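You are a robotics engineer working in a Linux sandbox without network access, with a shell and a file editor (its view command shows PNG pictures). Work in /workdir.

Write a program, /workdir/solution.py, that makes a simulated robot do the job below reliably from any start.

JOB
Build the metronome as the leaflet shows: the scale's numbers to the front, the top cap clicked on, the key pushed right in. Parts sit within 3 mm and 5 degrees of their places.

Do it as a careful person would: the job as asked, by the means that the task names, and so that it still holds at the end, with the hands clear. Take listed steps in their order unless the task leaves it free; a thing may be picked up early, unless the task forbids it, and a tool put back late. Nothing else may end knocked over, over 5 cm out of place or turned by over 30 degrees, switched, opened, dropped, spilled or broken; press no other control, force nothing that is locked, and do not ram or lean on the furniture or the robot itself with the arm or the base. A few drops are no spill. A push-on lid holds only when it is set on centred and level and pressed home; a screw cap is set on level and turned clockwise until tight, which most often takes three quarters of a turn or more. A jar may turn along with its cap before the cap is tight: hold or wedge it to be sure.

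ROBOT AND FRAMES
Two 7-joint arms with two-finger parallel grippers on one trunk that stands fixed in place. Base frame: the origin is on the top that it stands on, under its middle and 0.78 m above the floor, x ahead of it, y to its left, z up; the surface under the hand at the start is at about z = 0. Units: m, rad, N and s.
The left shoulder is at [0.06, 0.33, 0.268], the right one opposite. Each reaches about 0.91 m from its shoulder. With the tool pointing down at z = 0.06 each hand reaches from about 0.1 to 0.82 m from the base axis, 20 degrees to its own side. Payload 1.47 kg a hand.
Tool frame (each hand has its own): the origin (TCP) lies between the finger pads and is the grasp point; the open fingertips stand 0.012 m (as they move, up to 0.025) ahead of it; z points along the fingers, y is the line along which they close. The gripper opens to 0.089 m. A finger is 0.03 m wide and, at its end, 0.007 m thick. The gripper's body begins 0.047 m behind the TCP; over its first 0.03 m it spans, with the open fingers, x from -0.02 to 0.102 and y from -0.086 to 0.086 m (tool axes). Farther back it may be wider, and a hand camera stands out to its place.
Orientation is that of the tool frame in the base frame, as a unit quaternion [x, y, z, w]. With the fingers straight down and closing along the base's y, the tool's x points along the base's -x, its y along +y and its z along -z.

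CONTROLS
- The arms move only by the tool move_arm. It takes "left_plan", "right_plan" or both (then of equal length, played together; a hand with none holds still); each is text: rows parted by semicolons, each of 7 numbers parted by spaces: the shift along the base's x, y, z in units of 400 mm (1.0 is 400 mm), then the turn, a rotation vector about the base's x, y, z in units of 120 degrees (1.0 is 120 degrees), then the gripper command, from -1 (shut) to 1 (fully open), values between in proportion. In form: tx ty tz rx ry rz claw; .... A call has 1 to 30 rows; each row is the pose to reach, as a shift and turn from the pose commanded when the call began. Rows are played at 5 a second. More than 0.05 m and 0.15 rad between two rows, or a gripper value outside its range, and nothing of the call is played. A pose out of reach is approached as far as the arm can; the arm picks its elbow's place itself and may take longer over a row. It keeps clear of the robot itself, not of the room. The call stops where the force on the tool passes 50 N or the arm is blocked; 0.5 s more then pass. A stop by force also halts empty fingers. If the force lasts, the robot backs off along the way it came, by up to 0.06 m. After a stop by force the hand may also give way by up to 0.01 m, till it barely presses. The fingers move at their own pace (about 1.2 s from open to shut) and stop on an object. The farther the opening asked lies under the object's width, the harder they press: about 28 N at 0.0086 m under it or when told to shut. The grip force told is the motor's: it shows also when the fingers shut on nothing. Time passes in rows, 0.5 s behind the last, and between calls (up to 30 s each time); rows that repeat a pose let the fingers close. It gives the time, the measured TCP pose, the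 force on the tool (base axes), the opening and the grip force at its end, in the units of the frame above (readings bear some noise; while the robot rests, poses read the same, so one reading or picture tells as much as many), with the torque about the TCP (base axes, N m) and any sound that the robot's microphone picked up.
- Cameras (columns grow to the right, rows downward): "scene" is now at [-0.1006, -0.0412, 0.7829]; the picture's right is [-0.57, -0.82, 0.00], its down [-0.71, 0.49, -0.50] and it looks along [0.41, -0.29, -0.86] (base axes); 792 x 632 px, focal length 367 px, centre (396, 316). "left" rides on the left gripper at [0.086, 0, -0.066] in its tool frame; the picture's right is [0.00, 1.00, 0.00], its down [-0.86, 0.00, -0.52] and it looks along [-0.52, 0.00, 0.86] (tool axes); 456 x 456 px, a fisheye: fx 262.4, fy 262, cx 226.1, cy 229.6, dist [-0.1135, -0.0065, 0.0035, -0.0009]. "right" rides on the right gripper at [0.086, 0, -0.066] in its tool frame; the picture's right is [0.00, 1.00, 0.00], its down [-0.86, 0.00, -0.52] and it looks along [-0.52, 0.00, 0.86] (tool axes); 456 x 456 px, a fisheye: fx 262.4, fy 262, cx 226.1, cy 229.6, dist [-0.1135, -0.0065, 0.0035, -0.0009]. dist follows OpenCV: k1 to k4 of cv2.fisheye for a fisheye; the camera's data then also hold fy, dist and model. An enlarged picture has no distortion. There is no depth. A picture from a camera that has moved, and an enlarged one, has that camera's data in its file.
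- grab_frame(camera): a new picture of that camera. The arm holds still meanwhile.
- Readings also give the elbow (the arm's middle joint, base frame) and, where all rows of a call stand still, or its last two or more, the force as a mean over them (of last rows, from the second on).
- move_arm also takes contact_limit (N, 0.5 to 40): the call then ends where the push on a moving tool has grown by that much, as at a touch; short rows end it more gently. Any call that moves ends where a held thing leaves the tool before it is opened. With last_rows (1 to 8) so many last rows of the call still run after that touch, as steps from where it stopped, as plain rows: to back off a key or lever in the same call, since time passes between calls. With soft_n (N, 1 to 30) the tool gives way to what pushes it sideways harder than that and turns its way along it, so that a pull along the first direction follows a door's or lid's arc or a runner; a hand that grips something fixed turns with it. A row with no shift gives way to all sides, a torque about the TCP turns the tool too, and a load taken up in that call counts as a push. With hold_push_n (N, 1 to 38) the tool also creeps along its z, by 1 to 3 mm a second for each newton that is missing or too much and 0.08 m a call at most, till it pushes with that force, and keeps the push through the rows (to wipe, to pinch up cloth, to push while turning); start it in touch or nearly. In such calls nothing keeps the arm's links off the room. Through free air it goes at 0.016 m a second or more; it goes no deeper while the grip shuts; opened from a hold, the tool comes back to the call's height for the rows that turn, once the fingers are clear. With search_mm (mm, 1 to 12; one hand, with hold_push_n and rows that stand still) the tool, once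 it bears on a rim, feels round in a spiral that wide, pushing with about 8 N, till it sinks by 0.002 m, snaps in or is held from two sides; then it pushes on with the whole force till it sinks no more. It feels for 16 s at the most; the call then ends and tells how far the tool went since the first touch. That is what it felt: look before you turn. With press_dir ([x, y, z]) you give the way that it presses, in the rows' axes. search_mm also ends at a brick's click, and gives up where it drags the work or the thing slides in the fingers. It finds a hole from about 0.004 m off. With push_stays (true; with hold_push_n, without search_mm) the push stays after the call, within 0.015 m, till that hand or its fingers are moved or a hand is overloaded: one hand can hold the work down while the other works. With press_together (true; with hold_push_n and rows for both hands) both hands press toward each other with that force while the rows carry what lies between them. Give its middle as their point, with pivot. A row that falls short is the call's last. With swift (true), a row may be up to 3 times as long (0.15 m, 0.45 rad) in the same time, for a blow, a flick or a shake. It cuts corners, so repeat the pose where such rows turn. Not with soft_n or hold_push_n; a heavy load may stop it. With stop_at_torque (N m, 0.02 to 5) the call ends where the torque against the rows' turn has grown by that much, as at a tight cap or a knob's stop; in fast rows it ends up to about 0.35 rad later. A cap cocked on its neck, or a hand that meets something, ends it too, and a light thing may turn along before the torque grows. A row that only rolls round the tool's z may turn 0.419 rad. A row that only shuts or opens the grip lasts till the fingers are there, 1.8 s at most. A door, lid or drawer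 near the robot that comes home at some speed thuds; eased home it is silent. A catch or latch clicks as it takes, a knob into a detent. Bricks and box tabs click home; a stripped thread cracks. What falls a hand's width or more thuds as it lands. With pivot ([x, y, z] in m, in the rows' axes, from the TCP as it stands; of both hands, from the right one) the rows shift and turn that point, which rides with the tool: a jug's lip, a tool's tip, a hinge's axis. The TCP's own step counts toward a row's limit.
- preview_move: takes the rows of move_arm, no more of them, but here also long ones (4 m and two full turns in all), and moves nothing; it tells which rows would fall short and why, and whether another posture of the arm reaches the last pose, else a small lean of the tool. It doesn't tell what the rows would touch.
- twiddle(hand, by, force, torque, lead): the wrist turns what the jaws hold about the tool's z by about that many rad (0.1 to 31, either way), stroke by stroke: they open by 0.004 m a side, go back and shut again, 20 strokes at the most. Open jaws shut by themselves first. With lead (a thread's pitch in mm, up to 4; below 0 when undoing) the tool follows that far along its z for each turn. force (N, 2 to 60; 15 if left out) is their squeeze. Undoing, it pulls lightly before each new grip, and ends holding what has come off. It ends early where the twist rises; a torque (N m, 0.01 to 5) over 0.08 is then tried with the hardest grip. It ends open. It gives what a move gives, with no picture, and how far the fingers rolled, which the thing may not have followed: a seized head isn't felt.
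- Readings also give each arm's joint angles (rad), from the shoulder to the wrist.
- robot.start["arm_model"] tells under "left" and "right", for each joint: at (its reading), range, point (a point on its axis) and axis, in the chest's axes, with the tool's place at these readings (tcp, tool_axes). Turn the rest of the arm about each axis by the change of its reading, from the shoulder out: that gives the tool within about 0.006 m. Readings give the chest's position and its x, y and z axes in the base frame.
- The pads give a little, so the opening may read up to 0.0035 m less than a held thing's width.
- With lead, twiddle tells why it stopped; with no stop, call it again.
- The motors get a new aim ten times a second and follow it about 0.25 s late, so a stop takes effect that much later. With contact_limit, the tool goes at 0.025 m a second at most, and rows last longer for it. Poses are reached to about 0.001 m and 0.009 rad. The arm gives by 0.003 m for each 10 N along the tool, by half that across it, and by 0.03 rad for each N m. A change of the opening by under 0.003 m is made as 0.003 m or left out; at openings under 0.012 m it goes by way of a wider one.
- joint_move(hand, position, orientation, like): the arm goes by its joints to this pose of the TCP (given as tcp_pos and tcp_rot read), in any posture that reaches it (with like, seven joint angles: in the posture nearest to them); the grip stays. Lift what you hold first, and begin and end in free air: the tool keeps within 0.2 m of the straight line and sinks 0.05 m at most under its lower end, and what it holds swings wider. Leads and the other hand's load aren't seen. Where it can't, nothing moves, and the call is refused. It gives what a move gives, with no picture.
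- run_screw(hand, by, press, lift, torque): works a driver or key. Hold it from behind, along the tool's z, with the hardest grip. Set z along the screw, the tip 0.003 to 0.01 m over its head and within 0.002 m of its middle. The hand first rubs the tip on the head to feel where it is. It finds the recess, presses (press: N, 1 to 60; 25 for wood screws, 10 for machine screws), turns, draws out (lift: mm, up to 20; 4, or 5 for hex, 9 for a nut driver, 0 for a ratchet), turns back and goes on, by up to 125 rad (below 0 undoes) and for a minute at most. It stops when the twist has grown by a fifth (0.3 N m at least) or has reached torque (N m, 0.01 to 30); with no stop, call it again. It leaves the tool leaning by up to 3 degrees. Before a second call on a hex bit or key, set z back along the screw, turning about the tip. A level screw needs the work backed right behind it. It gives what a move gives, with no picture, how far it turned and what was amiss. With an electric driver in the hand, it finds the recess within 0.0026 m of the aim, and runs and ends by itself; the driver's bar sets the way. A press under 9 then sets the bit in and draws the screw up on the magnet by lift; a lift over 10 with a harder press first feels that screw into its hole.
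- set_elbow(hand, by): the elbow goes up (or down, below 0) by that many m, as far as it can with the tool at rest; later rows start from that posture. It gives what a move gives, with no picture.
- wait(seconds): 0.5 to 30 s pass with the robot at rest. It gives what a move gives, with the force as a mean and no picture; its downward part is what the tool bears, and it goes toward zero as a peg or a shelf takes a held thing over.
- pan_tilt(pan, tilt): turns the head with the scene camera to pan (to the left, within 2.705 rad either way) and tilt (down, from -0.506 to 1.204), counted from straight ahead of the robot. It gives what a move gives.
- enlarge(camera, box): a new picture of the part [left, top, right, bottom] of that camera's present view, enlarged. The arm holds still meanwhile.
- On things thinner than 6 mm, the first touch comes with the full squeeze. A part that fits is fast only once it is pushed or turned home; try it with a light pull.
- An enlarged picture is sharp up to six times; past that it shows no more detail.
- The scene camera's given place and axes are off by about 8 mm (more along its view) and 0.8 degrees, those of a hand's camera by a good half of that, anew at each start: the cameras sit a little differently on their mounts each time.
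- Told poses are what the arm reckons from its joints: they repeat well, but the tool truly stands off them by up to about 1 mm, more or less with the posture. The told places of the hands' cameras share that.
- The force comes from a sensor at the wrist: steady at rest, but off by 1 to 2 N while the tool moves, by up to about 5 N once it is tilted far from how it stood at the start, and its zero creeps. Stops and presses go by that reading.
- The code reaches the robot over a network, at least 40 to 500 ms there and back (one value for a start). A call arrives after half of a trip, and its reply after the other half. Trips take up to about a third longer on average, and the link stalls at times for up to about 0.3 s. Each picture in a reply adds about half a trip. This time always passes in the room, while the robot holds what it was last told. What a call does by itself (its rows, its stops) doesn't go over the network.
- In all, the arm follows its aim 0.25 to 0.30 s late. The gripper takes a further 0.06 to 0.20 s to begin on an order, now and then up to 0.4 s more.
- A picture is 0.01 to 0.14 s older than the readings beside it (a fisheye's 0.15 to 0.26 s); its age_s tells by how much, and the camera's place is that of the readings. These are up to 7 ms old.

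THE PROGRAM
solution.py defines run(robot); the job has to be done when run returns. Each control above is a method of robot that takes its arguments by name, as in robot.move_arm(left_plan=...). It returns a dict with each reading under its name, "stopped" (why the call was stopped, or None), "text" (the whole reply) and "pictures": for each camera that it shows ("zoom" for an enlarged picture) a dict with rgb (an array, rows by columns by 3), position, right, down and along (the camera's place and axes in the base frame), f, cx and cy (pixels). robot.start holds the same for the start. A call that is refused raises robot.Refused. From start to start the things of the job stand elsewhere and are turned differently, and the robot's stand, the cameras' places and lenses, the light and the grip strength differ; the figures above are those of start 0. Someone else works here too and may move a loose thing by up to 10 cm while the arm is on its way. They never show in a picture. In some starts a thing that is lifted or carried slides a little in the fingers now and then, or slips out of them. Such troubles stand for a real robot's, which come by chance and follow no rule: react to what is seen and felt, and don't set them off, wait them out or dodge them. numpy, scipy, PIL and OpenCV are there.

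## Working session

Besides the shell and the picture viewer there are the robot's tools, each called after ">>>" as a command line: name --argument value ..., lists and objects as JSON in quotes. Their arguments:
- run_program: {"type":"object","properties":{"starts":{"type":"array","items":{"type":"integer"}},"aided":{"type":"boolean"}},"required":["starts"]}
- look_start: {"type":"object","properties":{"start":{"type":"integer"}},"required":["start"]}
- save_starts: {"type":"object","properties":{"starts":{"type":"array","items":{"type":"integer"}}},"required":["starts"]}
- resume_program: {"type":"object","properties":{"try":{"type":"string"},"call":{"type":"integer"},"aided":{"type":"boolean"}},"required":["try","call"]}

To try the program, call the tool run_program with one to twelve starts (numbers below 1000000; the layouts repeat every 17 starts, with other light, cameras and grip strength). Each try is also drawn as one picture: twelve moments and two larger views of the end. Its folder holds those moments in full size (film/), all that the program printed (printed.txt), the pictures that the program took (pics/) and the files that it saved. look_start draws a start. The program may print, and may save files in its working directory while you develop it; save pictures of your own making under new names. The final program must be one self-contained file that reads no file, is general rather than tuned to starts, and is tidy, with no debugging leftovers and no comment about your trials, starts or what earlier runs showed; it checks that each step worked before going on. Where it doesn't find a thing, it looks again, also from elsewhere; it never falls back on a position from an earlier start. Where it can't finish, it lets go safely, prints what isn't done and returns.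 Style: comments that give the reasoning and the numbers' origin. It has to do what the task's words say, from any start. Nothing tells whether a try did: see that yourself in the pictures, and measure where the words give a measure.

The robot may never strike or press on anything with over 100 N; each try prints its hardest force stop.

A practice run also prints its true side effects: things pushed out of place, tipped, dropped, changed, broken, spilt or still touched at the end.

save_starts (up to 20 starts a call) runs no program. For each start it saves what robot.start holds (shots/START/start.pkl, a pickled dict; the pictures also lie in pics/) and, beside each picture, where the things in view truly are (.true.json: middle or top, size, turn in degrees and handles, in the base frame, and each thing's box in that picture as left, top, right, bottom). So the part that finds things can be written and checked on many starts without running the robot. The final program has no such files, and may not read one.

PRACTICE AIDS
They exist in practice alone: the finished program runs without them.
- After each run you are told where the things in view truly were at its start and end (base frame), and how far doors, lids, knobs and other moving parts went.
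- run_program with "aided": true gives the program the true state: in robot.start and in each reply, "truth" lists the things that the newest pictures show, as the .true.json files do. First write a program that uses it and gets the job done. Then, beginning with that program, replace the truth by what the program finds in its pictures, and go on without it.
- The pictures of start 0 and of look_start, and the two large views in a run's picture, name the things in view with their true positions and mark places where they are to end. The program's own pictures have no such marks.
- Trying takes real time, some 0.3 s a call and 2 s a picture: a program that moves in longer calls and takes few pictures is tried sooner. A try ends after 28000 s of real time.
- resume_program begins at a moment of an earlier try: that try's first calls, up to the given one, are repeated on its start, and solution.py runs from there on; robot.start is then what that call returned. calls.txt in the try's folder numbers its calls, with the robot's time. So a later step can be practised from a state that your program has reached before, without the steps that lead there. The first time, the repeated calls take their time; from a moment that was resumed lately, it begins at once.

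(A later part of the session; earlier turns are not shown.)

>>> run_program --starts '[18,20,21,23,24,25]' --aided true

```text
start 18: the program ran to its end; ended at 641 s after 298 calls; force stops 0; side effects: none; picture: runs/027_start18/film.png
truly, at the start (base frame, m): clockwork movement middle [0.219, -0.02, 0.028], turned -85.0 degrees; tempo scale middle [0.309, -0.175, 0.083], turned -90.0 degrees; pendulum rod middle [0.302, -0.103, 0.086], turned -90.0 degrees; sliding weight middle [0.214, -0.165, 0.016], turned 12.0 degrees; pyramid case middle [0.196, -0.472, 0.1], turned 40.0 degrees; winding key middle [0.211, -0.601, 0.022], turned -90.0 degrees; top cap middle [0.296, -0.595, 0.022], turned -90.0 degrees; mug middle [0.588, -0.119, 0.588], turned -95.0 degrees; desk calculator seven button middle [0.554, -0.271, 0.561], slid to -0.0 (shut 0.0, open 0.003); desk calculator eight button middle [0.58, -0.269, 0.561], slid to -0.0 (shut 0.0, open 0.003); silver bangle middle [0.28, -0.82, 0.006], turned 0.0 degrees; desk calculator four button middle [0.555, -0.297, 0.561], slid to -0.0 (shut 0.0, open 0.003); desk calculator middle [0.594, -0.287, 0.549], turned 3.0 degrees; desk calculator nine button middle [0.606, -0.268, 0.561], slid to -0.0 (shut 0.0, open 0.003); desk calculator five button middle [0.581, -0.295, 0.561], slid to -0.0 (shut 0.0, open 0.003); desk calculator one button middle [0.557, -0.323, 0.561], slid to -0.0 (shut 0.0, open 0.003)
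truly, at the end (base frame, m): clockwork movement middle [0.257, -0.309, 0.044], turned -90.0 degrees; tempo scale middle [0.255, -0.309, 0.127], turned -90.0 degrees; pendulum rod middle [0.239, -0.307, 0.115], turned -103.0 degrees; sliding weight middle [0.24, -0.306, 0.135], turned -29.0 degrees; pyramid case middle [0.259, -0.31, 0.116], turned -90.0 degrees; winding key middle [0.256, -0.353, 0.047], turned -88.0 degrees; top cap middle [0.247, -0.31, 0.219], turned -90.0 degrees; ultrasonic cleaner lid middle [0.497, -0.66, 0.124], turned to -0.0 degrees (shut 0.0, open 100.0); ultrasonic cleaner start button middle [0.407, -0.72, 0.048], slid to -0.0 (shut 0.0, open 0.003); ultrasonic cleaner middle [0.478, -0.66, 0.06], turned -90.0 degrees; leaflet middle [0.45, -0.31, 0.154], turned -90.0 degrees; metronome plinth middle [0.26, -0.309, 0.023], turned -90.0 degrees; project board middle [0.259, -0.31, 0.019], turned -90.0 degrees; silver bangle middle [0.28, -0.82, 0.006], turned 0.0 degrees; battery tester middle [0.59, 0.036, 0.563], turned 0.0 degrees; cell phone middle [0.59, 0.013, 0.545], turned -82.0 degrees
truly, parts that move: desk calculator seven button slides from 0 (shut) to 3 (open) mm: -0 at the start, -0 to -0 on the way, -0 at the end; desk calculator eight button slides from 0 (shut) to 3 (open) mm: -0 at the start, -0 to -0 on the way, -0 at the end; desk calculator four button slides from 0 (shut) to 3 (open) mm: -0 at the start, -0 to -0 on the way, -0 at the end; desk calculator nine button slides from 0 (shut) to 3 (open) mm: -0 at the start, -0 to -0 on the way, -0 at the end; desk calculator five button slides from 0 (shut) to 3 (open) mm: -0 at the start, -0 to -0 on the way, -0 at the end; desk calculator one button slides from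 0 (shut) to 3 (open) mm: -0 at the start, -0 to -0 on the way, -0 at the end; ultrasonic cleaner start button slides from 0 (shut) to 3 (open) mm: -0 at the start, -0 to -0 on the way, -0 at the end; ultrasonic cleaner lid turns from 0 (shut) to 100 (open) degrees: -0 at the start, -0 to -0 on the way, -0 at the end
Trying again: the movement slipped out of the fingers.
Trying again: the weight is not to be seen through the window.
The metronome is built.

start 20: the program ran to its end; ended at 548 s after 286 calls; force stops 0; side effects: none; picture: runs/027_start20/film.png
truly, at the start (base frame, m): clockwork movement middle [0.269, -0.115, 0.028], turned -158.0 degrees; tempo scale middle [0.309, -0.275, 0.083], turned -90.0 degrees; pendulum rod middle [0.302, -0.203, 0.086], turned -90.0 degrees; sliding weight middle [0.211, -0.181, 0.016], turned -33.0 degrees; pyramid case middle [0.252, -0.557, 0.1], turned -114.0 degrees; winding key middle [0.211, -0.701, 0.022], turned -90.0 degrees; top cap middle [0.297, -0.695, 0.022], turned -90.0 degrees; mug middle [0.588, -0.219, 0.588], turned -95.0 degrees; blue ink bottle middle [0.53, 0.23, 0.587], turned -83.0 degrees; desk calculator seven button middle [0.545, -0.354, 0.561], slid to -0.0 (shut 0.0, open 0.003); silver bangle middle [0.28, -0.92, 0.006], turned 0.0 degrees; bench lamp middle [0.501, -0.09, 0.228], turned -90.0 degrees; desk calculator eight button middle [0.571, -0.352, 0.561], slid to -0.0 (shut 0.0, open 0.003); desk calculator four button middle [0.546, -0.38, 0.561], slid to -0.0 (shut 0.0, open 0.003); ultrasonic cleaner start button middle [0.407, -0.82, 0.048], slid to -0.0 (shut 0.0, open 0.003); desk calculator nine button middle [0.597, -0.351, 0.561], slid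 to -0.0 (shut 0.0, open 0.003)
truly, at the end (base frame, m): clockwork movement middle [0.257, -0.407, 0.044], turned -91.0 degrees; tempo scale middle [0.255, -0.407, 0.127], turned -91.0 degrees; pendulum rod middle [0.239, -0.405, 0.115], turned -102.0 degrees; sliding weight middle [0.239, -0.403, 0.135], turned 65.0 degrees; pyramid case middle [0.258, -0.407, 0.116], turned -90.0 degrees; winding key middle [0.255, -0.451, 0.046], turned -88.0 degrees; top cap middle [0.246, -0.407, 0.219], turned -91.0 degrees; ultrasonic cleaner lid middle [0.497, -0.76, 0.124], turned to -0.0 degrees (shut 0.0, open 100.0); blue ink bottle middle [0.53, 0.23, 0.587], turned -83.0 degrees; ultrasonic cleaner start button middle [0.407, -0.82, 0.048], slid to -0.0 (shut 0.0, open 0.003); ultrasonic cleaner middle [0.478, -0.76, 0.06], turned -90.0 degrees; leaflet middle [0.45, -0.41, 0.154], turned -90.0 degrees; metronome plinth middle [0.259, -0.408, 0.023], turned -91.0 degrees; project board middle [0.259, -0.409, 0.019], turned -90.0 degrees; silver bangle middle [0.28, -0.92, 0.006], turned 0.0 degrees; running medal middle [0.36, -0.93, 0.003], turned 0.0 degrees
truly, parts that move: desk calculator seven button slides from 0 (shut) to 3 (open) mm: -0 at the start, -0 to -0 on the way, -0 at the end; desk calculator eight button slides from 0 (shut) to 3 (open) mm: -0 at the start, -0 to -0 on the way, -0 at the end; desk calculator four button slides from 0 (shut) to 3 (open) mm: -0 at the start, -0 to -0 on the way, -0 at the end; ultrasonic cleaner start button slides from 0 (shut) to 3 (open) mm: -0 at the start, -0 to -0 on the way, -0 at the end; desk calculator nine button slides from 0 (shut) to 3 (open) mm: -0 at the start, -0 to -0 on the way, -0 at the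 end; ultrasonic cleaner lid turns from 0 (shut) to 100 (open) degrees: -0 at the start, -0 to -0 on the way, -0 at the end; bench lamp switch slides from 0 (shut) to 2 (open) mm: -0 at the start, -0 to -0 on the way, -0 at the end
Trying again: the weight is not to be seen through the window.
The metronome is built.

start 21: the program ran to its end; ended at 547 s after 286 calls; force stops 0; side effects: none; picture: runs/027_start21/film.png
truly, at the start (base frame, m): clockwork movement middle [0.219, -0.022, 0.028], turned 157.0 degrees; tempo scale middle [0.309, -0.175, 0.083], turned -90.0 degrees; pendulum rod middle [0.302, -0.103, 0.086], turned -90.0 degrees; sliding weight middle [0.252, -0.09, 0.016], turned -81.0 degrees; pyramid case middle [0.271, -0.485, 0.1], turned -96.0 degrees; winding key middle [0.211, -0.601, 0.022], turned -90.0 degrees; top cap middle [0.296, -0.595, 0.022], turned -90.0 degrees; mug middle [0.588, -0.119, 0.588], turned -95.0 degrees; rechargeable battery middle [0.566, 0.128, 0.547], turned -91.0 degrees; desk calculator seven button middle [0.546, -0.265, 0.561], slid to -0.0 (shut 0.0, open 0.003); desk calculator eight button middle [0.572, -0.26, 0.561], slid to -0.0 (shut 0.0, open 0.003); desk calculator four button middle [0.551, -0.29, 0.561], slid to -0.0 (shut 0.0, open 0.003); desk calculator nine button middle [0.597, -0.255, 0.561], slid to -0.0 (shut 0.0, open 0.003); desk calculator middle [0.588, -0.275, 0.549], turned 11.0 degrees; desk calculator five button middle [0.577, -0.285, 0.561], slid to -0.0 (shut 0.0, open 0.003); desk calculator one button middle [0.556, -0.316, 0.561], slid to -0.0 (shut 0.0, open 0.003)
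truly, at the end (base frame, m): clockwork movement middle [0.258, -0.309, 0.044], turned -90.0 degrees; tempo scale middle [0.256, -0.308, 0.127], turned -91.0 degrees; pendulum rod middle [0.241, -0.307, 0.115], turned -98.0 degrees; sliding weight middle [0.242, -0.305, 0.135], turned -112.0 degrees; pyramid case middle [0.259, -0.31, 0.116], turned -90.0 degrees; winding key middle [0.256, -0.353, 0.047], turned -89.0 degrees; top cap middle [0.247, -0.31, 0.219], turned -90.0 degrees; ultrasonic cleaner lid middle [0.497, -0.66, 0.124], turned to -0.0 degrees (shut 0.0, open 100.0); ultrasonic cleaner start button middle [0.407, -0.72, 0.048], slid to -0.0 (shut 0.0, open 0.003); rechargeable battery middle [0.566, 0.128, 0.547], turned -91.0 degrees; ultrasonic cleaner middle [0.478, -0.66, 0.06], turned -90.0 degrees; leaflet middle [0.45, -0.31, 0.154], turned -90.0 degrees; metronome plinth middle [0.26, -0.309, 0.023], turned -90.0 degrees; battery tester middle [0.577, 0.042, 0.563], turned 9.0 degrees; project board middle [0.259, -0.31, 0.019], turned -90.0 degrees; battery tester contact spring middle [0.561, 0.01, 0.574], slid to -0.0 (shut 0.0, open 0.002)
truly, parts that move: desk calculator seven button slides from 0 (shut) to 3 (open) mm: -0 at the start, -0 to -0 on the way, -0 at the end; desk calculator eight button slides from 0 (shut) to 3 (open) mm: -0 at the start, -0 to -0 on the way, -0 at the end; desk calculator four button slides from 0 (shut) to 3 (open) mm: -0 at the start, -0 to -0 on the way, -0 at the end; desk calculator nine button slides from 0 (shut) to 3 (open) mm: -0 at the start, -0 to -0 on the way, -0 at the end; desk calculator five button slides from 0 (shut) to 3 (open) mm: -0 at the start, -0 to -0 on the way, -0 at the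 end; desk calculator one button slides from 0 (shut) to 3 (open) mm: -0 at the start, -0 to -0 on the way, -0 at the end; ultrasonic cleaner start button slides from 0 (shut) to 3 (open) mm: -0 at the start, -0 to -0 on the way, -0 at the end; ultrasonic cleaner lid turns from 0 (shut) to 100 (open) degrees: -0 at the start, -0 to -0 on the way, -0 at the end
Trying again: the weight is not to be seen through the window.
The metronome is built.

start 23: the program ran to its end; ended at 866 s after 460 calls; force stops 0; side effects: none; picture: runs/027_start23/film.png
truly, at the start (base frame, m): clockwork movement middle [0.233, -0.176, 0.028], turned -55.0 degrees; tempo scale middle [0.309, -0.175, 0.083], turned -90.0 degrees; pendulum rod middle [0.302, -0.103, 0.086], turned -90.0 degrees; sliding weight middle [0.285, -0.066, 0.016], turned 147.0 degrees; pyramid case middle [0.272, -0.485, 0.1], turned -96.0 degrees; winding key middle [0.212, -0.601, 0.022], turned -90.0 degrees; top cap middle [0.294, -0.609, 0.022], turned 99.0 degrees; mug middle [0.588, -0.119, 0.588], turned -95.0 degrees; battery tester middle [0.589, 0.068, 0.563], turned -2.0 degrees; rechargeable battery middle [0.54, 0.168, 0.547], turned -50.0 degrees; desk calculator seven button middle [0.546, -0.265, 0.561], slid to -0.0 (shut 0.0, open 0.003); desk calculator eight button middle [0.572, -0.26, 0.561], slid to -0.0 (shut 0.0, open 0.003); desk calculator four button middle [0.551, -0.29, 0.561], slid to -0.0 (shut 0.0, open 0.003); desk calculator nine button middle [0.597, -0.255, 0.561], slid to -0.0 (shut 0.0, open 0.003); desk calculator middle [0.588, -0.275, 0.549], turned 11.0 degrees; desk calculator five button middle [0.577, -0.285, 0.561], slid to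 -0.0 (shut 0.0, open 0.003)
truly, at the end (base frame, m): clockwork movement middle [0.258, -0.307, 0.044], turned -90.0 degrees; tempo scale middle [0.261, -0.306, 0.127], turned -90.0 degrees; pendulum rod middle [0.241, -0.308, 0.115], turned -100.0 degrees; sliding weight middle [0.242, -0.309, 0.135], turned 68.0 degrees; pyramid case middle [0.261, -0.306, 0.116], turned -90.0 degrees; winding key middle [0.257, -0.351, 0.046], turned -88.0 degrees; top cap middle [0.248, -0.306, 0.219], turned 90.0 degrees; rechargeable battery middle [0.54, 0.168, 0.547], turned -50.0 degrees; ultrasonic cleaner lid middle [0.497, -0.66, 0.124], turned to -0.0 degrees (shut 0.0, open 100.0); ultrasonic cleaner start button middle [0.407, -0.72, 0.048], slid to -0.0 (shut 0.0, open 0.003); ultrasonic cleaner middle [0.478, -0.66, 0.06], turned -90.0 degrees; leaflet middle [0.45, -0.31, 0.154], turned -90.0 degrees; metronome plinth middle [0.26, -0.307, 0.023], turned -91.0 degrees; battery tester middle [0.589, 0.068, 0.563], turned -2.0 degrees; project board middle [0.26, -0.309, 0.019], turned -90.0 degrees; cell phone middle [0.588, 0.044, 0.545], turned -85.0 degrees
truly, parts that move: desk calculator seven button slides from 0 (shut) to 3 (open) mm: -0 at the start, -0 to -0 on the way, -0 at the end; desk calculator eight button slides from 0 (shut) to 3 (open) mm: -0 at the start, -0 to -0 on the way, -0 at the end; desk calculator four button slides from 0 (shut) to 3 (open) mm: -0 at the start, -0 to -0 on the way, -0 at the end; desk calculator nine button slides from 0 (shut) to 3 (open) mm: -0 at the start, -0 to -0 on the way, -0 at the end; desk calculator five button slides from 0 (shut) to 3 (open) mm: -0 at the start, -0 to -0 on the way, -0 at the end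; ultrasonic cleaner start button slides from 0 (shut) to 3 (open) mm: -0 at the start, -0 to -0 on the way, -0 at the end; ultrasonic cleaner lid turns from 0 (shut) to 100 (open) degrees: -0 at the start, -0 to -0 on the way, -0 at the end; desk calculator one button slides from 0 (shut) to 3 (open) mm: -0 at the start, -0 to -0 on the way, -0 at the end
Trying again: the movement is not where it was.
Trying again: the weight does not go in.
Trying again: the weight is not to be seen through the window.
The metronome is built.

start 24: the program ran to its end; ended at 606 s after 323 calls; force stops 0; side effects: none; picture: runs/027_start24/film.png
truly, at the start (base frame, m): clockwork movement middle [0.22, -0.185, 0.028], turned -82.0 degrees; tempo scale middle [0.309, -0.175, 0.083], turned -90.0 degrees; pendulum rod middle [0.302, -0.103, 0.086], turned -90.0 degrees; sliding weight middle [0.312, -0.214, 0.016], turned -173.0 degrees; pyramid case middle [0.216, -0.479, 0.1], turned 80.0 degrees; winding key middle [0.211, -0.601, 0.022], turned -90.0 degrees; top cap middle [0.296, -0.595, 0.022], turned -90.0 degrees; mug middle [0.588, -0.119, 0.588], turned -95.0 degrees; desk calculator middle [0.588, -0.275, 0.549], turned 11.0 degrees; bench lamp middle [0.501, 0.01, 0.228], turned -90.0 degrees; silver bangle middle [0.28, -0.82, 0.006], turned 0.0 degrees
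truly, at the end (base frame, m): clockwork movement middle [0.257, -0.31, 0.044], turned -90.0 degrees; tempo scale middle [0.255, -0.309, 0.127], turned -89.0 degrees; pendulum rod middle [0.239, -0.307, 0.115], turned -106.0 degrees; sliding weight middle [0.239, -0.306, 0.135], turned 80.0 degrees; pyramid case middle [0.259, -0.311, 0.116], turned -90.0 degrees; winding key middle [0.256, -0.354, 0.047], turned -89.0 degrees; top cap middle [0.247, -0.311, 0.219], turned -91.0 degrees; ultrasonic cleaner lid middle [0.497, -0.66, 0.124], turned to -0.0 degrees (shut 0.0, open 100.0); ultrasonic cleaner start button middle [0.407, -0.72, 0.048], slid to -0.0 (shut 0.0, open 0.003); ultrasonic cleaner middle [0.478, -0.66, 0.06], turned -90.0 degrees; leaflet middle [0.45, -0.31, 0.154], turned -90.0 degrees; metronome plinth middle [0.26, -0.31, 0.023], turned -90.0 degrees; project board middle [0.259, -0.31, 0.019], turned -90.0 degrees; silver bangle middle [0.28, -0.82, 0.006], turned 0.0 degrees; cell phone middle [0.589, 0.025, 0.545], turned -80.0 degrees; running medal middle [0.36, -0.83, 0.003], turned 0.0 degrees
truly, parts that move: ultrasonic cleaner start button slides from 0 (shut) to 3 (open) mm: -0 at the start, -0 to -0 on the way, -0 at the end; ultrasonic cleaner lid turns from 0 (shut) to 100 (open) degrees: -0 at the start, -0 to -0 on the way, -0 at the end; bench lamp switch slides from 0 (shut) to 2 (open) mm: -0 at the start, -0 to -0 on the way, -0 at the end
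Trying again: the fingers met something over the scale.
The metronome is built.

start 25: the program ran to its end; ended at 570 s after 300 calls; force stops 0; side effects: none; picture: runs/027_start25/film.png
truly, at the start (base frame, m): clockwork movement middle [0.21, -0.2, 0.028], turned 169.0 degrees; tempo scale middle [0.309, -0.175, 0.083], turned -90.0 degrees; pendulum rod middle [0.302, -0.103, 0.086], turned -90.0 degrees; sliding weight middle [0.217, -0.03, 0.016], turned -82.0 degrees; pyramid case middle [0.228, -0.455, 0.1], turned -114.0 degrees; winding key middle [0.211, -0.601, 0.022], turned -90.0 degrees; top cap middle [0.28, -0.606, 0.022], turned -49.0 degrees; mug middle [0.588, -0.119, 0.588], turned -95.0 degrees; desk calculator seven button middle [0.553, -0.264, 0.561], slid to -0.0 (shut 0.0, open 0.003); rechargeable battery middle [0.568, 0.136, 0.547], turned -108.0 degrees; desk calculator eight button middle [0.579, -0.262, 0.561], slid to -0.0 (shut 0.0, open 0.003); desk calculator four button middle [0.556, -0.29, 0.561], slid to -0.0 (shut 0.0, open 0.003); silver bangle middle [0.28, -0.82, 0.006], turned 0.0 degrees; desk calculator middle [0.594, -0.278, 0.549], turned 6.0 degrees; desk calculator five button middle [0.582, -0.287, 0.561], slid to -0.0 (shut 0.0, open 0.003); desk calculator nine button middle [0.605, -0.259, 0.561], slid to -0.0 (shut 0.0, open 0.003)
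truly, at the end (base frame, m): clockwork movement middle [0.257, -0.308, 0.044], turned -91.0 degrees; tempo scale middle [0.255, -0.307, 0.127], turned -91.0 degrees; pendulum rod middle [0.236, -0.307, 0.115], turned -45.0 degrees; sliding weight middle [0.235, -0.307, 0.135], turned 117.0 degrees; pyramid case middle [0.259, -0.31, 0.116], turned -90.0 degrees; winding key middle [0.255, -0.352, 0.046], turned -89.0 degrees; top cap middle [0.247, -0.31, 0.219], turned -90.0 degrees; ultrasonic cleaner lid middle [0.497, -0.66, 0.124], turned to -0.0 degrees (shut 0.0, open 100.0); rechargeable battery middle [0.568, 0.136, 0.547], turned -108.0 degrees; ultrasonic cleaner start button middle [0.407, -0.72, 0.048], slid to -0.0 (shut 0.0, open 0.003); ultrasonic cleaner middle [0.478, -0.66, 0.06], turned -90.0 degrees; leaflet middle [0.45, -0.31, 0.154], turned -90.0 degrees; metronome plinth middle [0.259, -0.308, 0.023], turned -91.0 degrees; project board middle [0.259, -0.309, 0.019], turned -90.0 degrees; silver bangle middle [0.28, -0.82, 0.006], turned 0.0 degrees; battery tester middle [0.595, 0.034, 0.563], turned 2.0 degrees
truly, parts that move: desk calculator seven button slides from 0 (shut) to 3 (open) mm: -0 at the start, -0 to -0 on the way, -0 at the end; desk calculator eight button slides from 0 (shut) to 3 (open) mm: -0 at the start, -0 to -0 on the way, -0 at the end; desk calculator four button slides from 0 (shut) to 3 (open) mm: -0 at the start, -0 to -0 on the way, -0 at the end; desk calculator five button slides from 0 (shut) to 3 (open) mm: -0 at the start, -0 to -0 on the way, -0 at the end; desk calculator nine button slides from 0 (shut) to 3 (open) mm: -0 at the start, -0 to -0 on the way, -0 at the end; ultrasonic cleaner start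 button slides from 0 (shut) to 3 (open) mm: -0 at the start, -0 to -0 on the way, -0 at the end; desk calculator one button slides from 0 (shut) to 3 (open) mm: -0 at the start, -0 to -0 on the way, -0 at the end; ultrasonic cleaner lid turns from 0 (shut) to 100 (open) degrees: -0 at the start, -0 to -0 on the way, -0 at the end
Trying again: the arm was stopped on its way.
The metronome is built.
```

```bash
cd /workdir && wc -l src/*.py && cat src/j_job.py
```

```text
   98 src/a_geom.py
  123 src/b_arm.py
  103 src/c_shape.py
  245 src/d_parts.py
  248 src/e_vision.py
   54 src/f_camera.py
  281 src/g_bench.py
  220 src/h_eyes.py
  310 src/j_job.py
 1682 total


# ----------------------------------------------------------------------- job

GIVE = 0.4 * MM         # of the arm and the pads together, for each newton of push
PEG_PLAY = 2.2 * DEG    # how far the movement can turn on its pegs, either way
KEY_PLAY = 3 * DEG      # and the key in its hole
TRIES = 7               # for each part


class Job:
    def __init__(self, robot):
        self.bench = Bench(robot)
        self.hand = Hand(robot, self.bench)
        self.arm = self.hand.arm
        self.helper = Helper(robot)
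        self.eyes = Eyes(robot, self.bench, self.hand, self.helper)
        self.movement_yaw = 0.0

    def over(self, part, tool):
        """The tool's pose, raised till the fingers are clear over the part and what stands by it."""
        top = max(other.corners()[:, 2].max() for other in self.bench.kit
                  if other is part or other.fitted and part.at_seat())
        return shift(z=max(top + 1.5 * CLEAR - apply(tool, hand_skin(0.018))[:, 2].min(), 0)) @ tool

    def grasp(self, part, grip):
        """Looks at the part from over it and again from around it, and shuts the fingers on it."""
        hand, seated = self.hand, part.at_seat()
        self.arm.set_opening(max(grip.opening, 0.05))
        hand.travel(self.over(part, part.pose @ grip.pose))
        if not seated:
            self.eyes.see(part)
        tool = part.pose @ grip.pose
        self.arm.set_opening(grip.opening)
        hand.slide(at_height(tool, self.arm.aim[2, 3]), rest=2)
        hand.slide(tool, 0.005, rest=1, contact_limit=5)
        if norm(place_of(tool) - place_of(self.arm.pose)) > 2.5 * MM:
            raise Trouble("the fingers met something over the %s" % part.name)
        if not seated:
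            self.eyes.see(part, part.look_alikes)
        hand.close_on(part, grip)

    def lift(self, part):
        """Lifts the part clear of the mat or its holder, even if it slides on the way."""
        hand = self.hand
        hand.slide_by((0, 0, 0.012) if not self.bench.in_holder(part, part.pose)
                      else 0.055 * part.pose[:3, 2], 0.006, rest=2)
        self.eyes.see_held()

    def feel_for_hole(self, way, free):
        """Lets the arm's own search find a hole. That moves the aim, which the force then tells."""
        arm, aim = self.arm, self.arm.aim
        self.hand.play([aim] * 3, hold_push_n=5, search_mm=3, press_dir=way.tolist())
        if not arm.reply["stopped"]:
            arm.aim = moved_to(aim, place_of(arm.pose) + GIVE * (free - arm.force))

    def set_down(self, part, place):
        hand, down = self.hand, np.array([0, 0, -1.0])
        in_holder = self.bench.in_holder(part, place)
        over = shift(z=0.045 if in_holder else 0.015) @ place
        hand.travel(over @ inv(hand.hold))
        self.eyes.see_held(must=False)
        hand.slide(over @ inv(hand.hold), rest=1)
        free = self.arm.force
        hand.slide(shift(z=-0.008) @ place @ inv(hand.hold), 0.002, contact_limit=3)
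        if in_holder and part.pose[2, 3] - place[2, 3] > 0.01:
            self.feel_for_hole(down, free)
            hand.slide_by(down * (part.pose[2, 3] - place[2, 3] + 0.008), 0.002, contact_limit=3)
        note("set down", inv(place) @ part.pose)

    def insert(self, part):
        """Leads the held part into its seat and presses it. Returns whether it felt home."""
        hand = self.hand
        for _ in range(4):
            self.eyes.line_up(part)
            way = part.goal()[:3, :3] @ part.way
            off = part.goal(part.left_to_go()) @ inv(hand.hold)
            if part.name == "weight":
                # It passes the scale's top 3.6 mm off; the rod's tip finds its hole from 2 mm.
                back = apply(inv(part.base.goal()) @ part.goal(part.depth), part.nose)[0] - 2.2 * MM
                off = shift(*-max(back, 0) * part.goal()[:3, 0]) @ off
            self.arm.trim()
            hand.slide(off, 0.006, rest=1)
            free = self.arm.force
            hand.slide_by(way * (part.left_to_go() + 6 * MM), 0.002 if part.depth < 0.1 else 0.004,
                          contact_limit=3.5)
            note("left", part.left_to_go() / MM, "force", self.arm.force - free, "at", inv(part.goal()) @ part.pose)
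            early = part.left_to_go() - part.depth
            if early > 3 * MM and part.name in ("scale", "rod"):
                # It has slid along its length, which the camera, looking along it, hardly sees.
                hand.taken = hand.hold = hand.taken @ shift(*early * part.way)
            elif early > -2 * MM and part.name in ("scale", "rod", "key"):
                self.feel_for_hole(way, free)
                note("search", "force", self.arm.force - free, "at", inv(part.goal()) @ part.pose)
            if part.left_to_go() < part.depth - {"movement": 0, "cap": 0, "weight": 4}.get(part.name, 1.5) * MM:
                home = self.press(part, free)
                # Far past its seat, it has gone down beside the hole. The key may have slid in the fingers.
                if part.left_to_go() < 3 * MM and (part.left_to_go() > -5 * MM or part.name == "key"):
                    return home
            hand.slide_by(-way * max(part.depth + 3 * MM - part.left_to_go(), 5 * MM), 0.004)
            hand.slide(off, 0.006)
        raise Trouble("the %s does not go in" % part.name)

    def press(self, part, free):
        """Pushes the held part on in small steps. Returns whether it felt home.

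        free is the force that was read in free air.
        """
        way = part.goal()[:3, :3] @ part.way

        def push_on(by):
            load = self.arm.force - free
            aside = load - way * (load @ way)
            if part.name == "key":
                # A quarter of the push, downward, keeps the movement from tipping on its pegs.
                aside[2] = min(aside[2] + 0.25 * load @ way, 0.5)
            self.hand.slide_by(way * by + 0.4 * GIVE * aside)
            push = (free - self.arm.force) @ way
            self.helper.push_back(push, self.arm.reply)
            profile.append("%.1f:%.0f%s" % (part.left_to_go() / MM, push, self.arm.reply.get("heard", "")))
            return push

        profile = []
        self.arm.heard, felt, push, stalls, home = "", [], 0, 0, False
        part.presses += 1
        sliding = min(1 + 5 * part.presses, 30)
        for _ in range(30):
            left = part.left_to_go()
            felt.append((left, push))
            # At a stop, 4.5 N more move the hand by under a mm.
            firm = any(push - before > 4.5 and there - left < MM for there, before in felt)
            if part.name == "cap":
                most, home = min(10 + 9 * part.presses, 37), "snap" in self.arm.heard and push > 14
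            elif part.name == "key":
                sliding = max(sliding, push) if left > 2.5 * MM else sliding
                most, home = min(sliding + 11, 37), left < 2.5 * MM and firm and push > sliding + 6
            else:
                most, home = 6, left < 2.5 * MM and push > 5
            stalls += push > most
            if home or stalls > 3 or left < -9 * MM:
                break
            push = push_on(min(1.5 * MM, GIVE * (most + 3 - push)))
        for _ in range(12):
            if push < 2.5:
                break
            push = push_on(-GIVE * min(push - 1, 6))
        note("press", *profile, "force", self.arm.force - free, home, inv(part.goal()) @ part.pose)
        return home or "snap" in self.arm.heard

    def stance(self, part):
        """The pose in which a part with play in its seat is let go.

        The rod can't stand free: it leans by 1.9 degrees in its bush. It is leaned
        away from the key, whose push would throw it that way, and a little to the
        front, so that the weight passes the scale.
        """
        if part.name == "rod":
            return part.goal() @ turn(-1.4 * DEG, -0.35 * DEG)
        if part.name == "weight":
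            return part.base.goal() @ turn(-1.8 * DEG) @ part.seat
        return part.goal()

    def settle(self, part):
        """Brings the held part into its stance and loosens the fingers, so that it comes to rest between them."""
        hand = self.hand
        if part.name in ("weight", "case"):
            hand.slide(at_height(self.arm.aim, self.arm.pose[2, 3] + MM))
        if part.name in ("rod", "weight"):
            self.eyes.see_held(must=False)
            if not part.at_seat():
                raise Trouble("the %s is beside its seat" % part.name)
        tool = at_height(self.stance(part) @ inv(hand.hold), self.arm.pose[2, 3])
        hand.slide(tool, 0.7 * MM, rest=1)
        hand.slide_by(0.7 * (place_of(tool) - place_of(self.arm.pose)), rest=1)
        note("settle", inv(self.stance(part)) @ part.pose, self.arm.force)
        hand.open(hand.width + 3.5 * MM)
        hand.slide(self.arm.aim, rest=5)
        part.pose = self.stance(part)
        if part.name == "weight":
            part.base.pose = self.stance(part.base)

    def steer(self, yaw):
        """Turns the movement to this yaw on its pegs, by the held key."""
        hand, plinth = self.hand, self.bench["plinth"].pose
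        slack = np.sign(yaw - self.movement_yaw) * KEY_PLAY
        # The key takes up its play and turns the movement about a point near the
        # pegs; then it is brought back straight, about the middle of its hole.
        for pivot, by in (((0.006, -0.005), yaw + slack - yaw_of(inv(plinth) @ hand.part.pose)),
                          ((-0.004, -0.016), -1.2 * slack)):
            about = plinth @ shift(*pivot)
            hand.play([about @ turn(z=angle) @ inv(about) @ self.arm.aim for angle in np.linspace(0, by, 16)])
            note("steer", by / DEG, self.arm.force, np.array(self.arm.reply["right_wrist_torque"]) * 100)
        self.movement_yaw = yaw

    def centre_weight(self, key):
        """Sees to it that the rod's foot stands against its lean, which brings the weight near the middle."""
        for _ in range(3):
            off = self.eyes.weight_offset()
            # A degree of the movement's yaw moves the rod's foot by 0.8 mm.
            yaw = np.clip(self.movement_yaw + off[1] / (0.8 * MM) * DEG, -PEG_PLAY, PEG_PLAY)
            if norm(off) < 2.4 * MM or abs(yaw - self.movement_yaw) < DEG:
                return
            grip, key.pose, _ = self.bench.plan(key)
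            self.grasp(key, grip)
            self.steer(yaw)
            self.let_go(key)
            self.eyes.inspect(key)
            key.fitted = key.in_place()

    def let_go(self, part):
        self.hand.open(self.hand.grip.opening)
        self.hand.slide(self.over(part, self.arm.aim), rest=1)
        self.helper.withdraw()

    def fit_part(self, part):
        """Moves the part one step on: to a better place for taking it, into its seat, or home in it."""
        seated = part.at_seat()
        grip, part.pose, place = self.bench.plan(part)
        note("==", part.name, part.grips.index(grip), seated, place is not None and inv(self.bench.board) @ place)
        self.grasp(part, grip)
        if not seated:
            self.lift(part)
        if place is not None:
            self.set_down(part, place)
            self.let_go(part)
            return
        if part.name == "key":
            self.helper.set_against(self.bench["plinth"].pose)
        home = self.press(part, self.arm.force) if seated else self.insert(part)
        if part.name in ("scale", "rod", "weight", "case"):
            self.settle(part)
        else:
            if part.name == "key":
                self.helper.withdraw()
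                self.movement_yaw = -PEG_PLAY       # where the push has turned it
                self.steer(PEG_PLAY)
            part.pose = part.goal()
        self.let_go(part)
        for thing in self.eyes.inspect(part):
            if thing is part or thing.name in ("scale", "rod"):
                thing.fitted = thing.in_place()
        # A stop that was not felt clearly is felt for once more; the cap must be heard.
        if not home and (part.presses < 2 or part.name == "cap"):
            part.fitted = False
        if part.name == "rod" and part.presses < 3 and norm((part.pose - self.stance(part))[:3, 2]) > 1.5 * DEG:
            part.fitted = False
        if part.name == "key" and part.fitted:
            self.centre_weight(part)

    def free_hands(self):
        """Leaves what is held in its seat or where it was taken, and draws both hands off."""
        hand, part = self.hand, self.hand.part
        if part and not part.at_seat():
            self.set_down(part, hand.source)
        if part:
            self.let_go(part)
        elif self.bench.board is not None:
            hand.draw_off()
        self.helper.withdraw()

    def build(self):
        bench = self.bench
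        self.helper.park()
        self.eyes.calibrate()
        self.helper.watch(bench.board)
        self.eyes.calibrate_side()
        trouble = None
        while bench.loose():
            part = bench.loose()[0]
            part.tries += 1
            if part.tries > TRIES:
                raise trouble or Trouble("the %s does not stay in its place" % part.name)
            try:
                if trouble:
                    self.free_hands()
                self.hand.right_posture()
                if trouble:
                    self.eyes.survey([bench["plinth"], *bench.loose()])
                elif part.pose is None:
                    self.eyes.survey(bench.loose())
                if part.pose is None:
                    raise Trouble("the %s is not to be seen" % part.name)
                self.fit_part(part)
                trouble = None
            except Trouble as reason:
                note("TROUBLE", reason)
                print("Trying again: %s." % reason)
                trouble = reason
        self.hand.travel(hand_pose(apply(bench.board, (-0.02, -0.25, 0.28)), -60 * DEG))

    def give_up(self, reason):
        try:
            self.free_hands()
        except Trouble:
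            # The part can't be taken back, so it is lowered on the spot.
            self.arm.move(shift(z=-0.3) @ self.arm.aim, 0.004, contact_limit=3)
            self.hand.open(self.arm.opening + 0.01)
            self.arm.move(shift(z=0.08) @ self.arm.aim, 0.005, contact_limit=8)
            self.helper.withdraw()
        print("Stopped: %s. Not fitted: %s." % (
            reason, ", ".join(part.name for part in self.bench.loose()) or "nothing"))


def run(robot):
    job = Job(robot)
    try:
        job.build()
        print("The metronome is built.")
    except Trouble as reason:
        job.give_up(reason)
```

```bash
cd /workdir && cat src/h_eyes.py
```

```text
# ---------------------------------------------------------------------- eyes

SURE = 0.55             # true fits find over half of their edges
FOUND = 0.42            # chance fits of all but the smallest part find a third at the most
GLIMPSED = 0.3          # enough where a part is known to be, though partly hidden
STANDING = (4, 4, 0.5, 0.3, 0.3, 5)     # spreads for a part that stands on the mat
IN_HAND = (2, 1, 2, 0.7, 1.5, 1)        # and for one in the fingers, in the tool's axes
# For looking over the board: the y looked at, the distance and the hand's yaw.
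LOOKOUTS = ((-0.2, 0.48, -90), (0.2, 0.38, -90), (0.03, 0.4, 90), (0.25, 0.3, 90),
            (-0.15, 0.42, 90), (-0.3, 0.42, 0), (0, 0.45, 0))


def best(results):
    return max(results, key=lambda result: result[1], default=(None, 0.0))


class Eyes:
    """Takes the camera round, and keeps the parts' poses on the bench up to date."""

    def __init__(self, robot, bench, hand, helper):
        self.bench, self.hand, self.arm = bench, hand, hand.arm
        self.camera, self.side = Camera(robot, self.arm), Camera(robot, helper.arm, self.arm)

    def fly(self, place, yaw, lean=0):
        """A move high over the bench, for as long as nothing is known of it."""
        goal = hand_pose(place, yaw * DEG, lean * DEG)
        rows = rows_between(self.arm.aim, goal, swing=yaw * DEG - self.arm.wound_yaw())
        if self.arm.play(rows + [goal] * 2):
            raise Trouble("the arm was stopped on its way")

    def calibrate(self):
        plinth = self.bench["plinth"]

        def sight(view, middle, half_size, yaws):
            return best(fit_pose([view], plinth.shape, pose, (5, 5, 5, 0.5, 0.5, 2))
                        for pose in sweep(view, plinth.shape, middle, half_size, yaws, 3))

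        self.fly((0.2, -0.65, 0.33), -130)
        self.fly((0.29, -0.33, 0.33), -90, 20)
        view = self.camera.look([(0.1, -0.58, 0), (0.45, -0.08, 0)])
        first, share = sight(view, np.array([0.28, -0.33, BOARD_TOP]), (0.12, 0.2), np.arange(-20, 21, 4) * DEG)
        sightings, shares = [(view, first)], [share]
        for yaw, lean in ((110, 20), (90, -10), (30, 0), (-60, -10), (-150, 0)):
            place = (*first[:2, 3], 0.25) - 0.1 * hand_pose((0, 0, 0), yaw * DEG, lean * DEG)[:3, 2] * (1, 1, 0)
            self.fly(place, yaw, lean)
            view = self.camera.look(apply(first, plinth.shape.corners), 0.03)
            pose, share = sight(view, place_of(first), (0.03, 0.03), [yaw_of(first)])
            sightings.append((view, pose))
            shares.append(share)
        board, miss = self.camera.calibrate(sightings, np.array(rectangle((-60, 60), (-60, 60), 14)) * MM)
        note("board", board, "miss", miss, np.array(shares) * 100)
        self.bench.board = plinth.pose = board

    def calibrate_side(self):
        """Corrects the left camera's mount, so that it shows the plinth where the right one does."""
        plinth = self.bench["plinth"]
        view = self.side.look(plinth.corners(), 0.04)
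        pose, share = fit_pose([view], plinth.shape, plinth.pose, (8, 8, 8, 0.4, 0.4, 0.4), tries=6)
        note("side", inv(plinth.pose) @ pose, share)
        if share > GLIMPSED:
            self.side.mount = inv(view.tool) @ plinth.pose @ inv(pose) @ view.camera

    def side_view(self, part, points):
        """For a slim part, a list with the left camera's picture of the points.

        The right camera lies in the plane between the fingers, and so can hardly
        tell how such a part has slid or swung in that plane.
        """
        calibrated = self.side.mount is not self.side.told_mount
        return [self.side.look(points, 0.025)] if part.slim and calibrated else []

    def look_at(self, point, distance, half_size, yaw=-90, slant=0):
        """Takes the empty hand to where it sees the point, from about that side."""
        self.arm.set_opening(FULL_OPENING)
        skin = hand_skin(FULL_OPENING)
        for change in (0, 20, -20, 45, -45, 90, -90, 135, -135, 180):
            for lean in (18 - slant, 18 - slant / 2, 5, -10):
                pose = hand_pose((0, 0, 0), (yaw + change) * DEG, lean * DEG)
                # Past the fingers, the view is free round a line 18 degrees off the tool's axis.
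                seen = place_of(self.camera.mount) + apply(turn(y=-18 * DEG), (0, 0, distance))
                pose = moved_to(pose, point - apply(pose, seen))
                if (self.bench.spare_reach(pose) > 0.02 and self.bench.winding(pose) > -150 * DEG
                        and self.bench.gap(apply(pose, skin), 3 * CLEAR) > 2 * CLEAR):
                    self.hand.travel(pose)
                    return self.camera.look([point], half_size)
        raise Trouble("there is no place to look from")

    def search(self, view, part, middle, half_size, lost):
        """The part's likeliest pose round middle, and its share of edges found."""
        bench = self.bench
        screens = bench.things(*lost)
        likely = [part.pose] if part.fitted else [part.goal()] if part.tries and part.base.fitted else []
        for pose in likely + ([] if part.holder is None else [bench.board @ part.holder]):
            if view.shows(apply(pose, part.shape.corners)).all():
                views = [view] + self.side_view(part, apply(pose, part.shape.corners))
                pose, share = fit_pose(views, part.shape, pose, part.play, screens, tries=3)
                note("likely", part.name, inv(bench.board) @ pose, share)
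                if share > FOUND:
                    return pose, 1.0
        if part.holder is not None:
            return None, 0.0

        def stands_free(pose):
            """What seems to stand within another thing is a part of that."""
            inside = min(part.shape.gap(apply(inv(pose) @ there, shape.points()), CLEAR)
                         for shape, there in screens)
            return min(inside, bench.gap(apply(pose, part.shape.corners), CLEAR, *lost) / 3) > -1.5 * MM

        yaws = np.arange(-40, 41, 4) if part.fitted else np.arange(0, 360 / len(part.twins), 8)
        poses = sweep(view, part.shape, np.r_[middle[:2], BOARD_TOP], half_size, yaws * DEG, 8)
        return best(result for result in (fit_pose([view], part.shape, pose, STANDING) for pose in poses)
                    if stands_free(result[0]))

    def survey(self, parts):
        """Looks over the board, from one place after another, till the parts are found."""
        bench = self.bench
        found = {part: (None, 0.0) for part in parts}
        for y, distance, yaw in LOOKOUTS:
            # A part that has given trouble is looked for more thoroughly.
            lost = [part for part in parts if found[part][1] < min(SURE + 0.1 * max(part.tries - 2, 0), 1)]
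            if not lost:
                break
            middle = apply(bench.board, (-0.02, y, 0))
            view = self.look_at(middle, distance, 0.45 * distance, yaw)
            for part in sorted(lost, key=lambda part: -part.size):
                pose, share = self.search(view, part, middle, (0.14, 0.4 * distance), lost)
                note("find", part.name, inv(bench.board) @ pose, share) if share > 0.4 else None
                if share > max(found[part][1], FOUND):
                    found[part] = pose, share
                    bench.put(part, pose)
                if found[part][1]:
                    lost.remove(part)
        for part in parts:
            if not part.fitted:
                part.pose = found[part][0]

    def see(self, part, turns=(np.eye(4),)):
        """Measures a part from where the hand is."""
        view = self.camera.look(part.corners(), 0.015)
        pose, share = best(fit_pose([view], part.shape, part.pose @ spin,
                                    STANDING if part.holder is None else part.play,
                                    self.bench.things(part), tries=3) for spin in turns)
        note("see", part.name, inv(part.pose) @ pose, share)
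        if share < 0.4:
            raise Trouble("the %s is not where it was" % part.name)
        part.pose = pose

    def see_held(self, views=None, must=True):
        """Measures how the part lies in the fingers: it may have slid down or swung."""
        hand, part = self.hand, self.hand.part
        views = views or [self.camera.look(part.corners(), 0.02)] + self.side_view(part, part.corners())
        tool, screens = views[0].tool, self.bench.things(part)
        pads = tool @ shift(z=0.012)
        pose, share = fit_pose(views, part.shape, tool @ hand.taken, IN_HAND, screens, pads, 3)
        slid, slid_share = fit_pose(views, part.shape, shift(z=-0.012) @ tool @ hand.taken,
                                    (1, 1, 9, 0.7, 1.5 if part.name == "key" else 5, 1), screens,
                                    hand_pose(place_of(pads), yaw_of(tool)), 4)
        if slid_share > share + 0.06 and norm(place_of(pose) - place_of(slid)) > 3 * MM:
            pose, share, hand.taken = slid, slid_share, inv(tool) @ slid
            note("SLID")
        note("held", part.name, inv(tool @ hand.hold) @ pose, share, slid_share)
        if share > GLIMPSED + 0.05:
            part.pose, hand.hold = pose, inv(tool) @ pose
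            hand.taken = hand.hold if part.slim else hand.taken
        elif must:
            raise Trouble("the %s can't be made out in the fingers" % part.name)

    def line_up(self, part):
        """Holds the part off its seat and measures both in the same pictures."""
        seen = self.bench["plinth"] if part.name == "key" else part.base
        self.hand.travel(part.goal(part.depth) @ part.hover @ inv(self.hand.hold))
        both, mouth = [*part.corners(), *seen.corners()], apply(part.goal(part.depth), part.nose)
        views = [self.camera.look(both, 0.008), *self.side_view(part, both),
                 self.camera.look([mouth, apply(part.pose, part.nose)], 0.03)]
        self.see_held(views)
        pose, share = fit_pose(views, seen.shape, seen.pose, np.multiply(seen.play, 0.7), self.bench.things(seen), tries=3)
        note("base", seen.name, inv(seen.pose) @ pose, share)
        if share < GLIMPSED:
            raise Trouble("the %s is not where it was" % seen.name)
        if part.name != "case":     # which hides too much of the plinth for a close measure
            self.bench.put(seen, pose)

    def inspect(self, part):
        """Measures a part on its seat, and those by it, from two sides. Returns them."""
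        names = {"scale": [], "rod": ["scale"], "weight": ["scale", "rod"], "case": []}
        things = [self.bench[name] for name in names.get(part.name, [part.base.name])] + [part]
        size = max(thing.size for thing in things)
        views = [self.look_at(apply(part.pose, part.middle), 0.19 + size / 2, 0.02 + 0.6 * size, yaw, 40)
                 for yaw in sorted(part.sides, key=lambda yaw: abs(yaw * DEG - self.arm.wound_yaw()))]
        views += self.side_view(part, np.vstack([thing.corners() for thing in things]))
        for thing in things:
            screens = self.bench.things(thing)
            pose, share = fit_pose(views, thing.shape, thing.pose, thing.play, screens, tries=4)
            if thing is part:
                # It may also stand proud of its seat.
                proud = fit_pose(views, part.shape, part.goal(5 * MM), np.add(part.play, 2), screens, tries=4)
                note("proud", inv(part.goal()) @ proud[0], proud[1])
                pose, share = proud if proud[1] > share + 0.1 else (pose, share)
            note("check", thing.name, inv(thing.goal() if thing.base else self.bench.board) @ pose, share)
            if share > GLIMPSED:
                self.bench.put(thing, pose)
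            elif thing is part or thing.name in ("scale", "rod"):
                thing.fitted = False
                raise Trouble("the %s is not on its seat" % thing.name)
        return things

    def weight_offset(self):
        """How far the weight is off its place on the plinth, as seen through the case's window."""
        plinth, weight = self.bench["plinth"], self.bench["weight"]
        place = weight.base.base.seat @ weight.base.seat @ weight.seat
        close = self.look_at(place_of(plinth.pose @ place), 0.26, 0.04, 165, 30)
        wide = self.camera.look(plinth.corners(), 0.02)
        base, _ = fit_pose([wide], plinth.shape, plinth.pose, plinth.play, self.bench.things(plinth), tries=3)
        pose, share = fit_pose([close], weight.shape, base @ place, (2.5, 2.5, 0.2, 1, 1, 0), tries=4)
        note("window", inv(base @ place) @ pose, share, inv(plinth.pose) @ base, _)
        if share < GLIMPSED:
            raise Trouble("the weight is not to be seen through the window")
        return place_of(inv(base @ place) @ pose)[:2]
```

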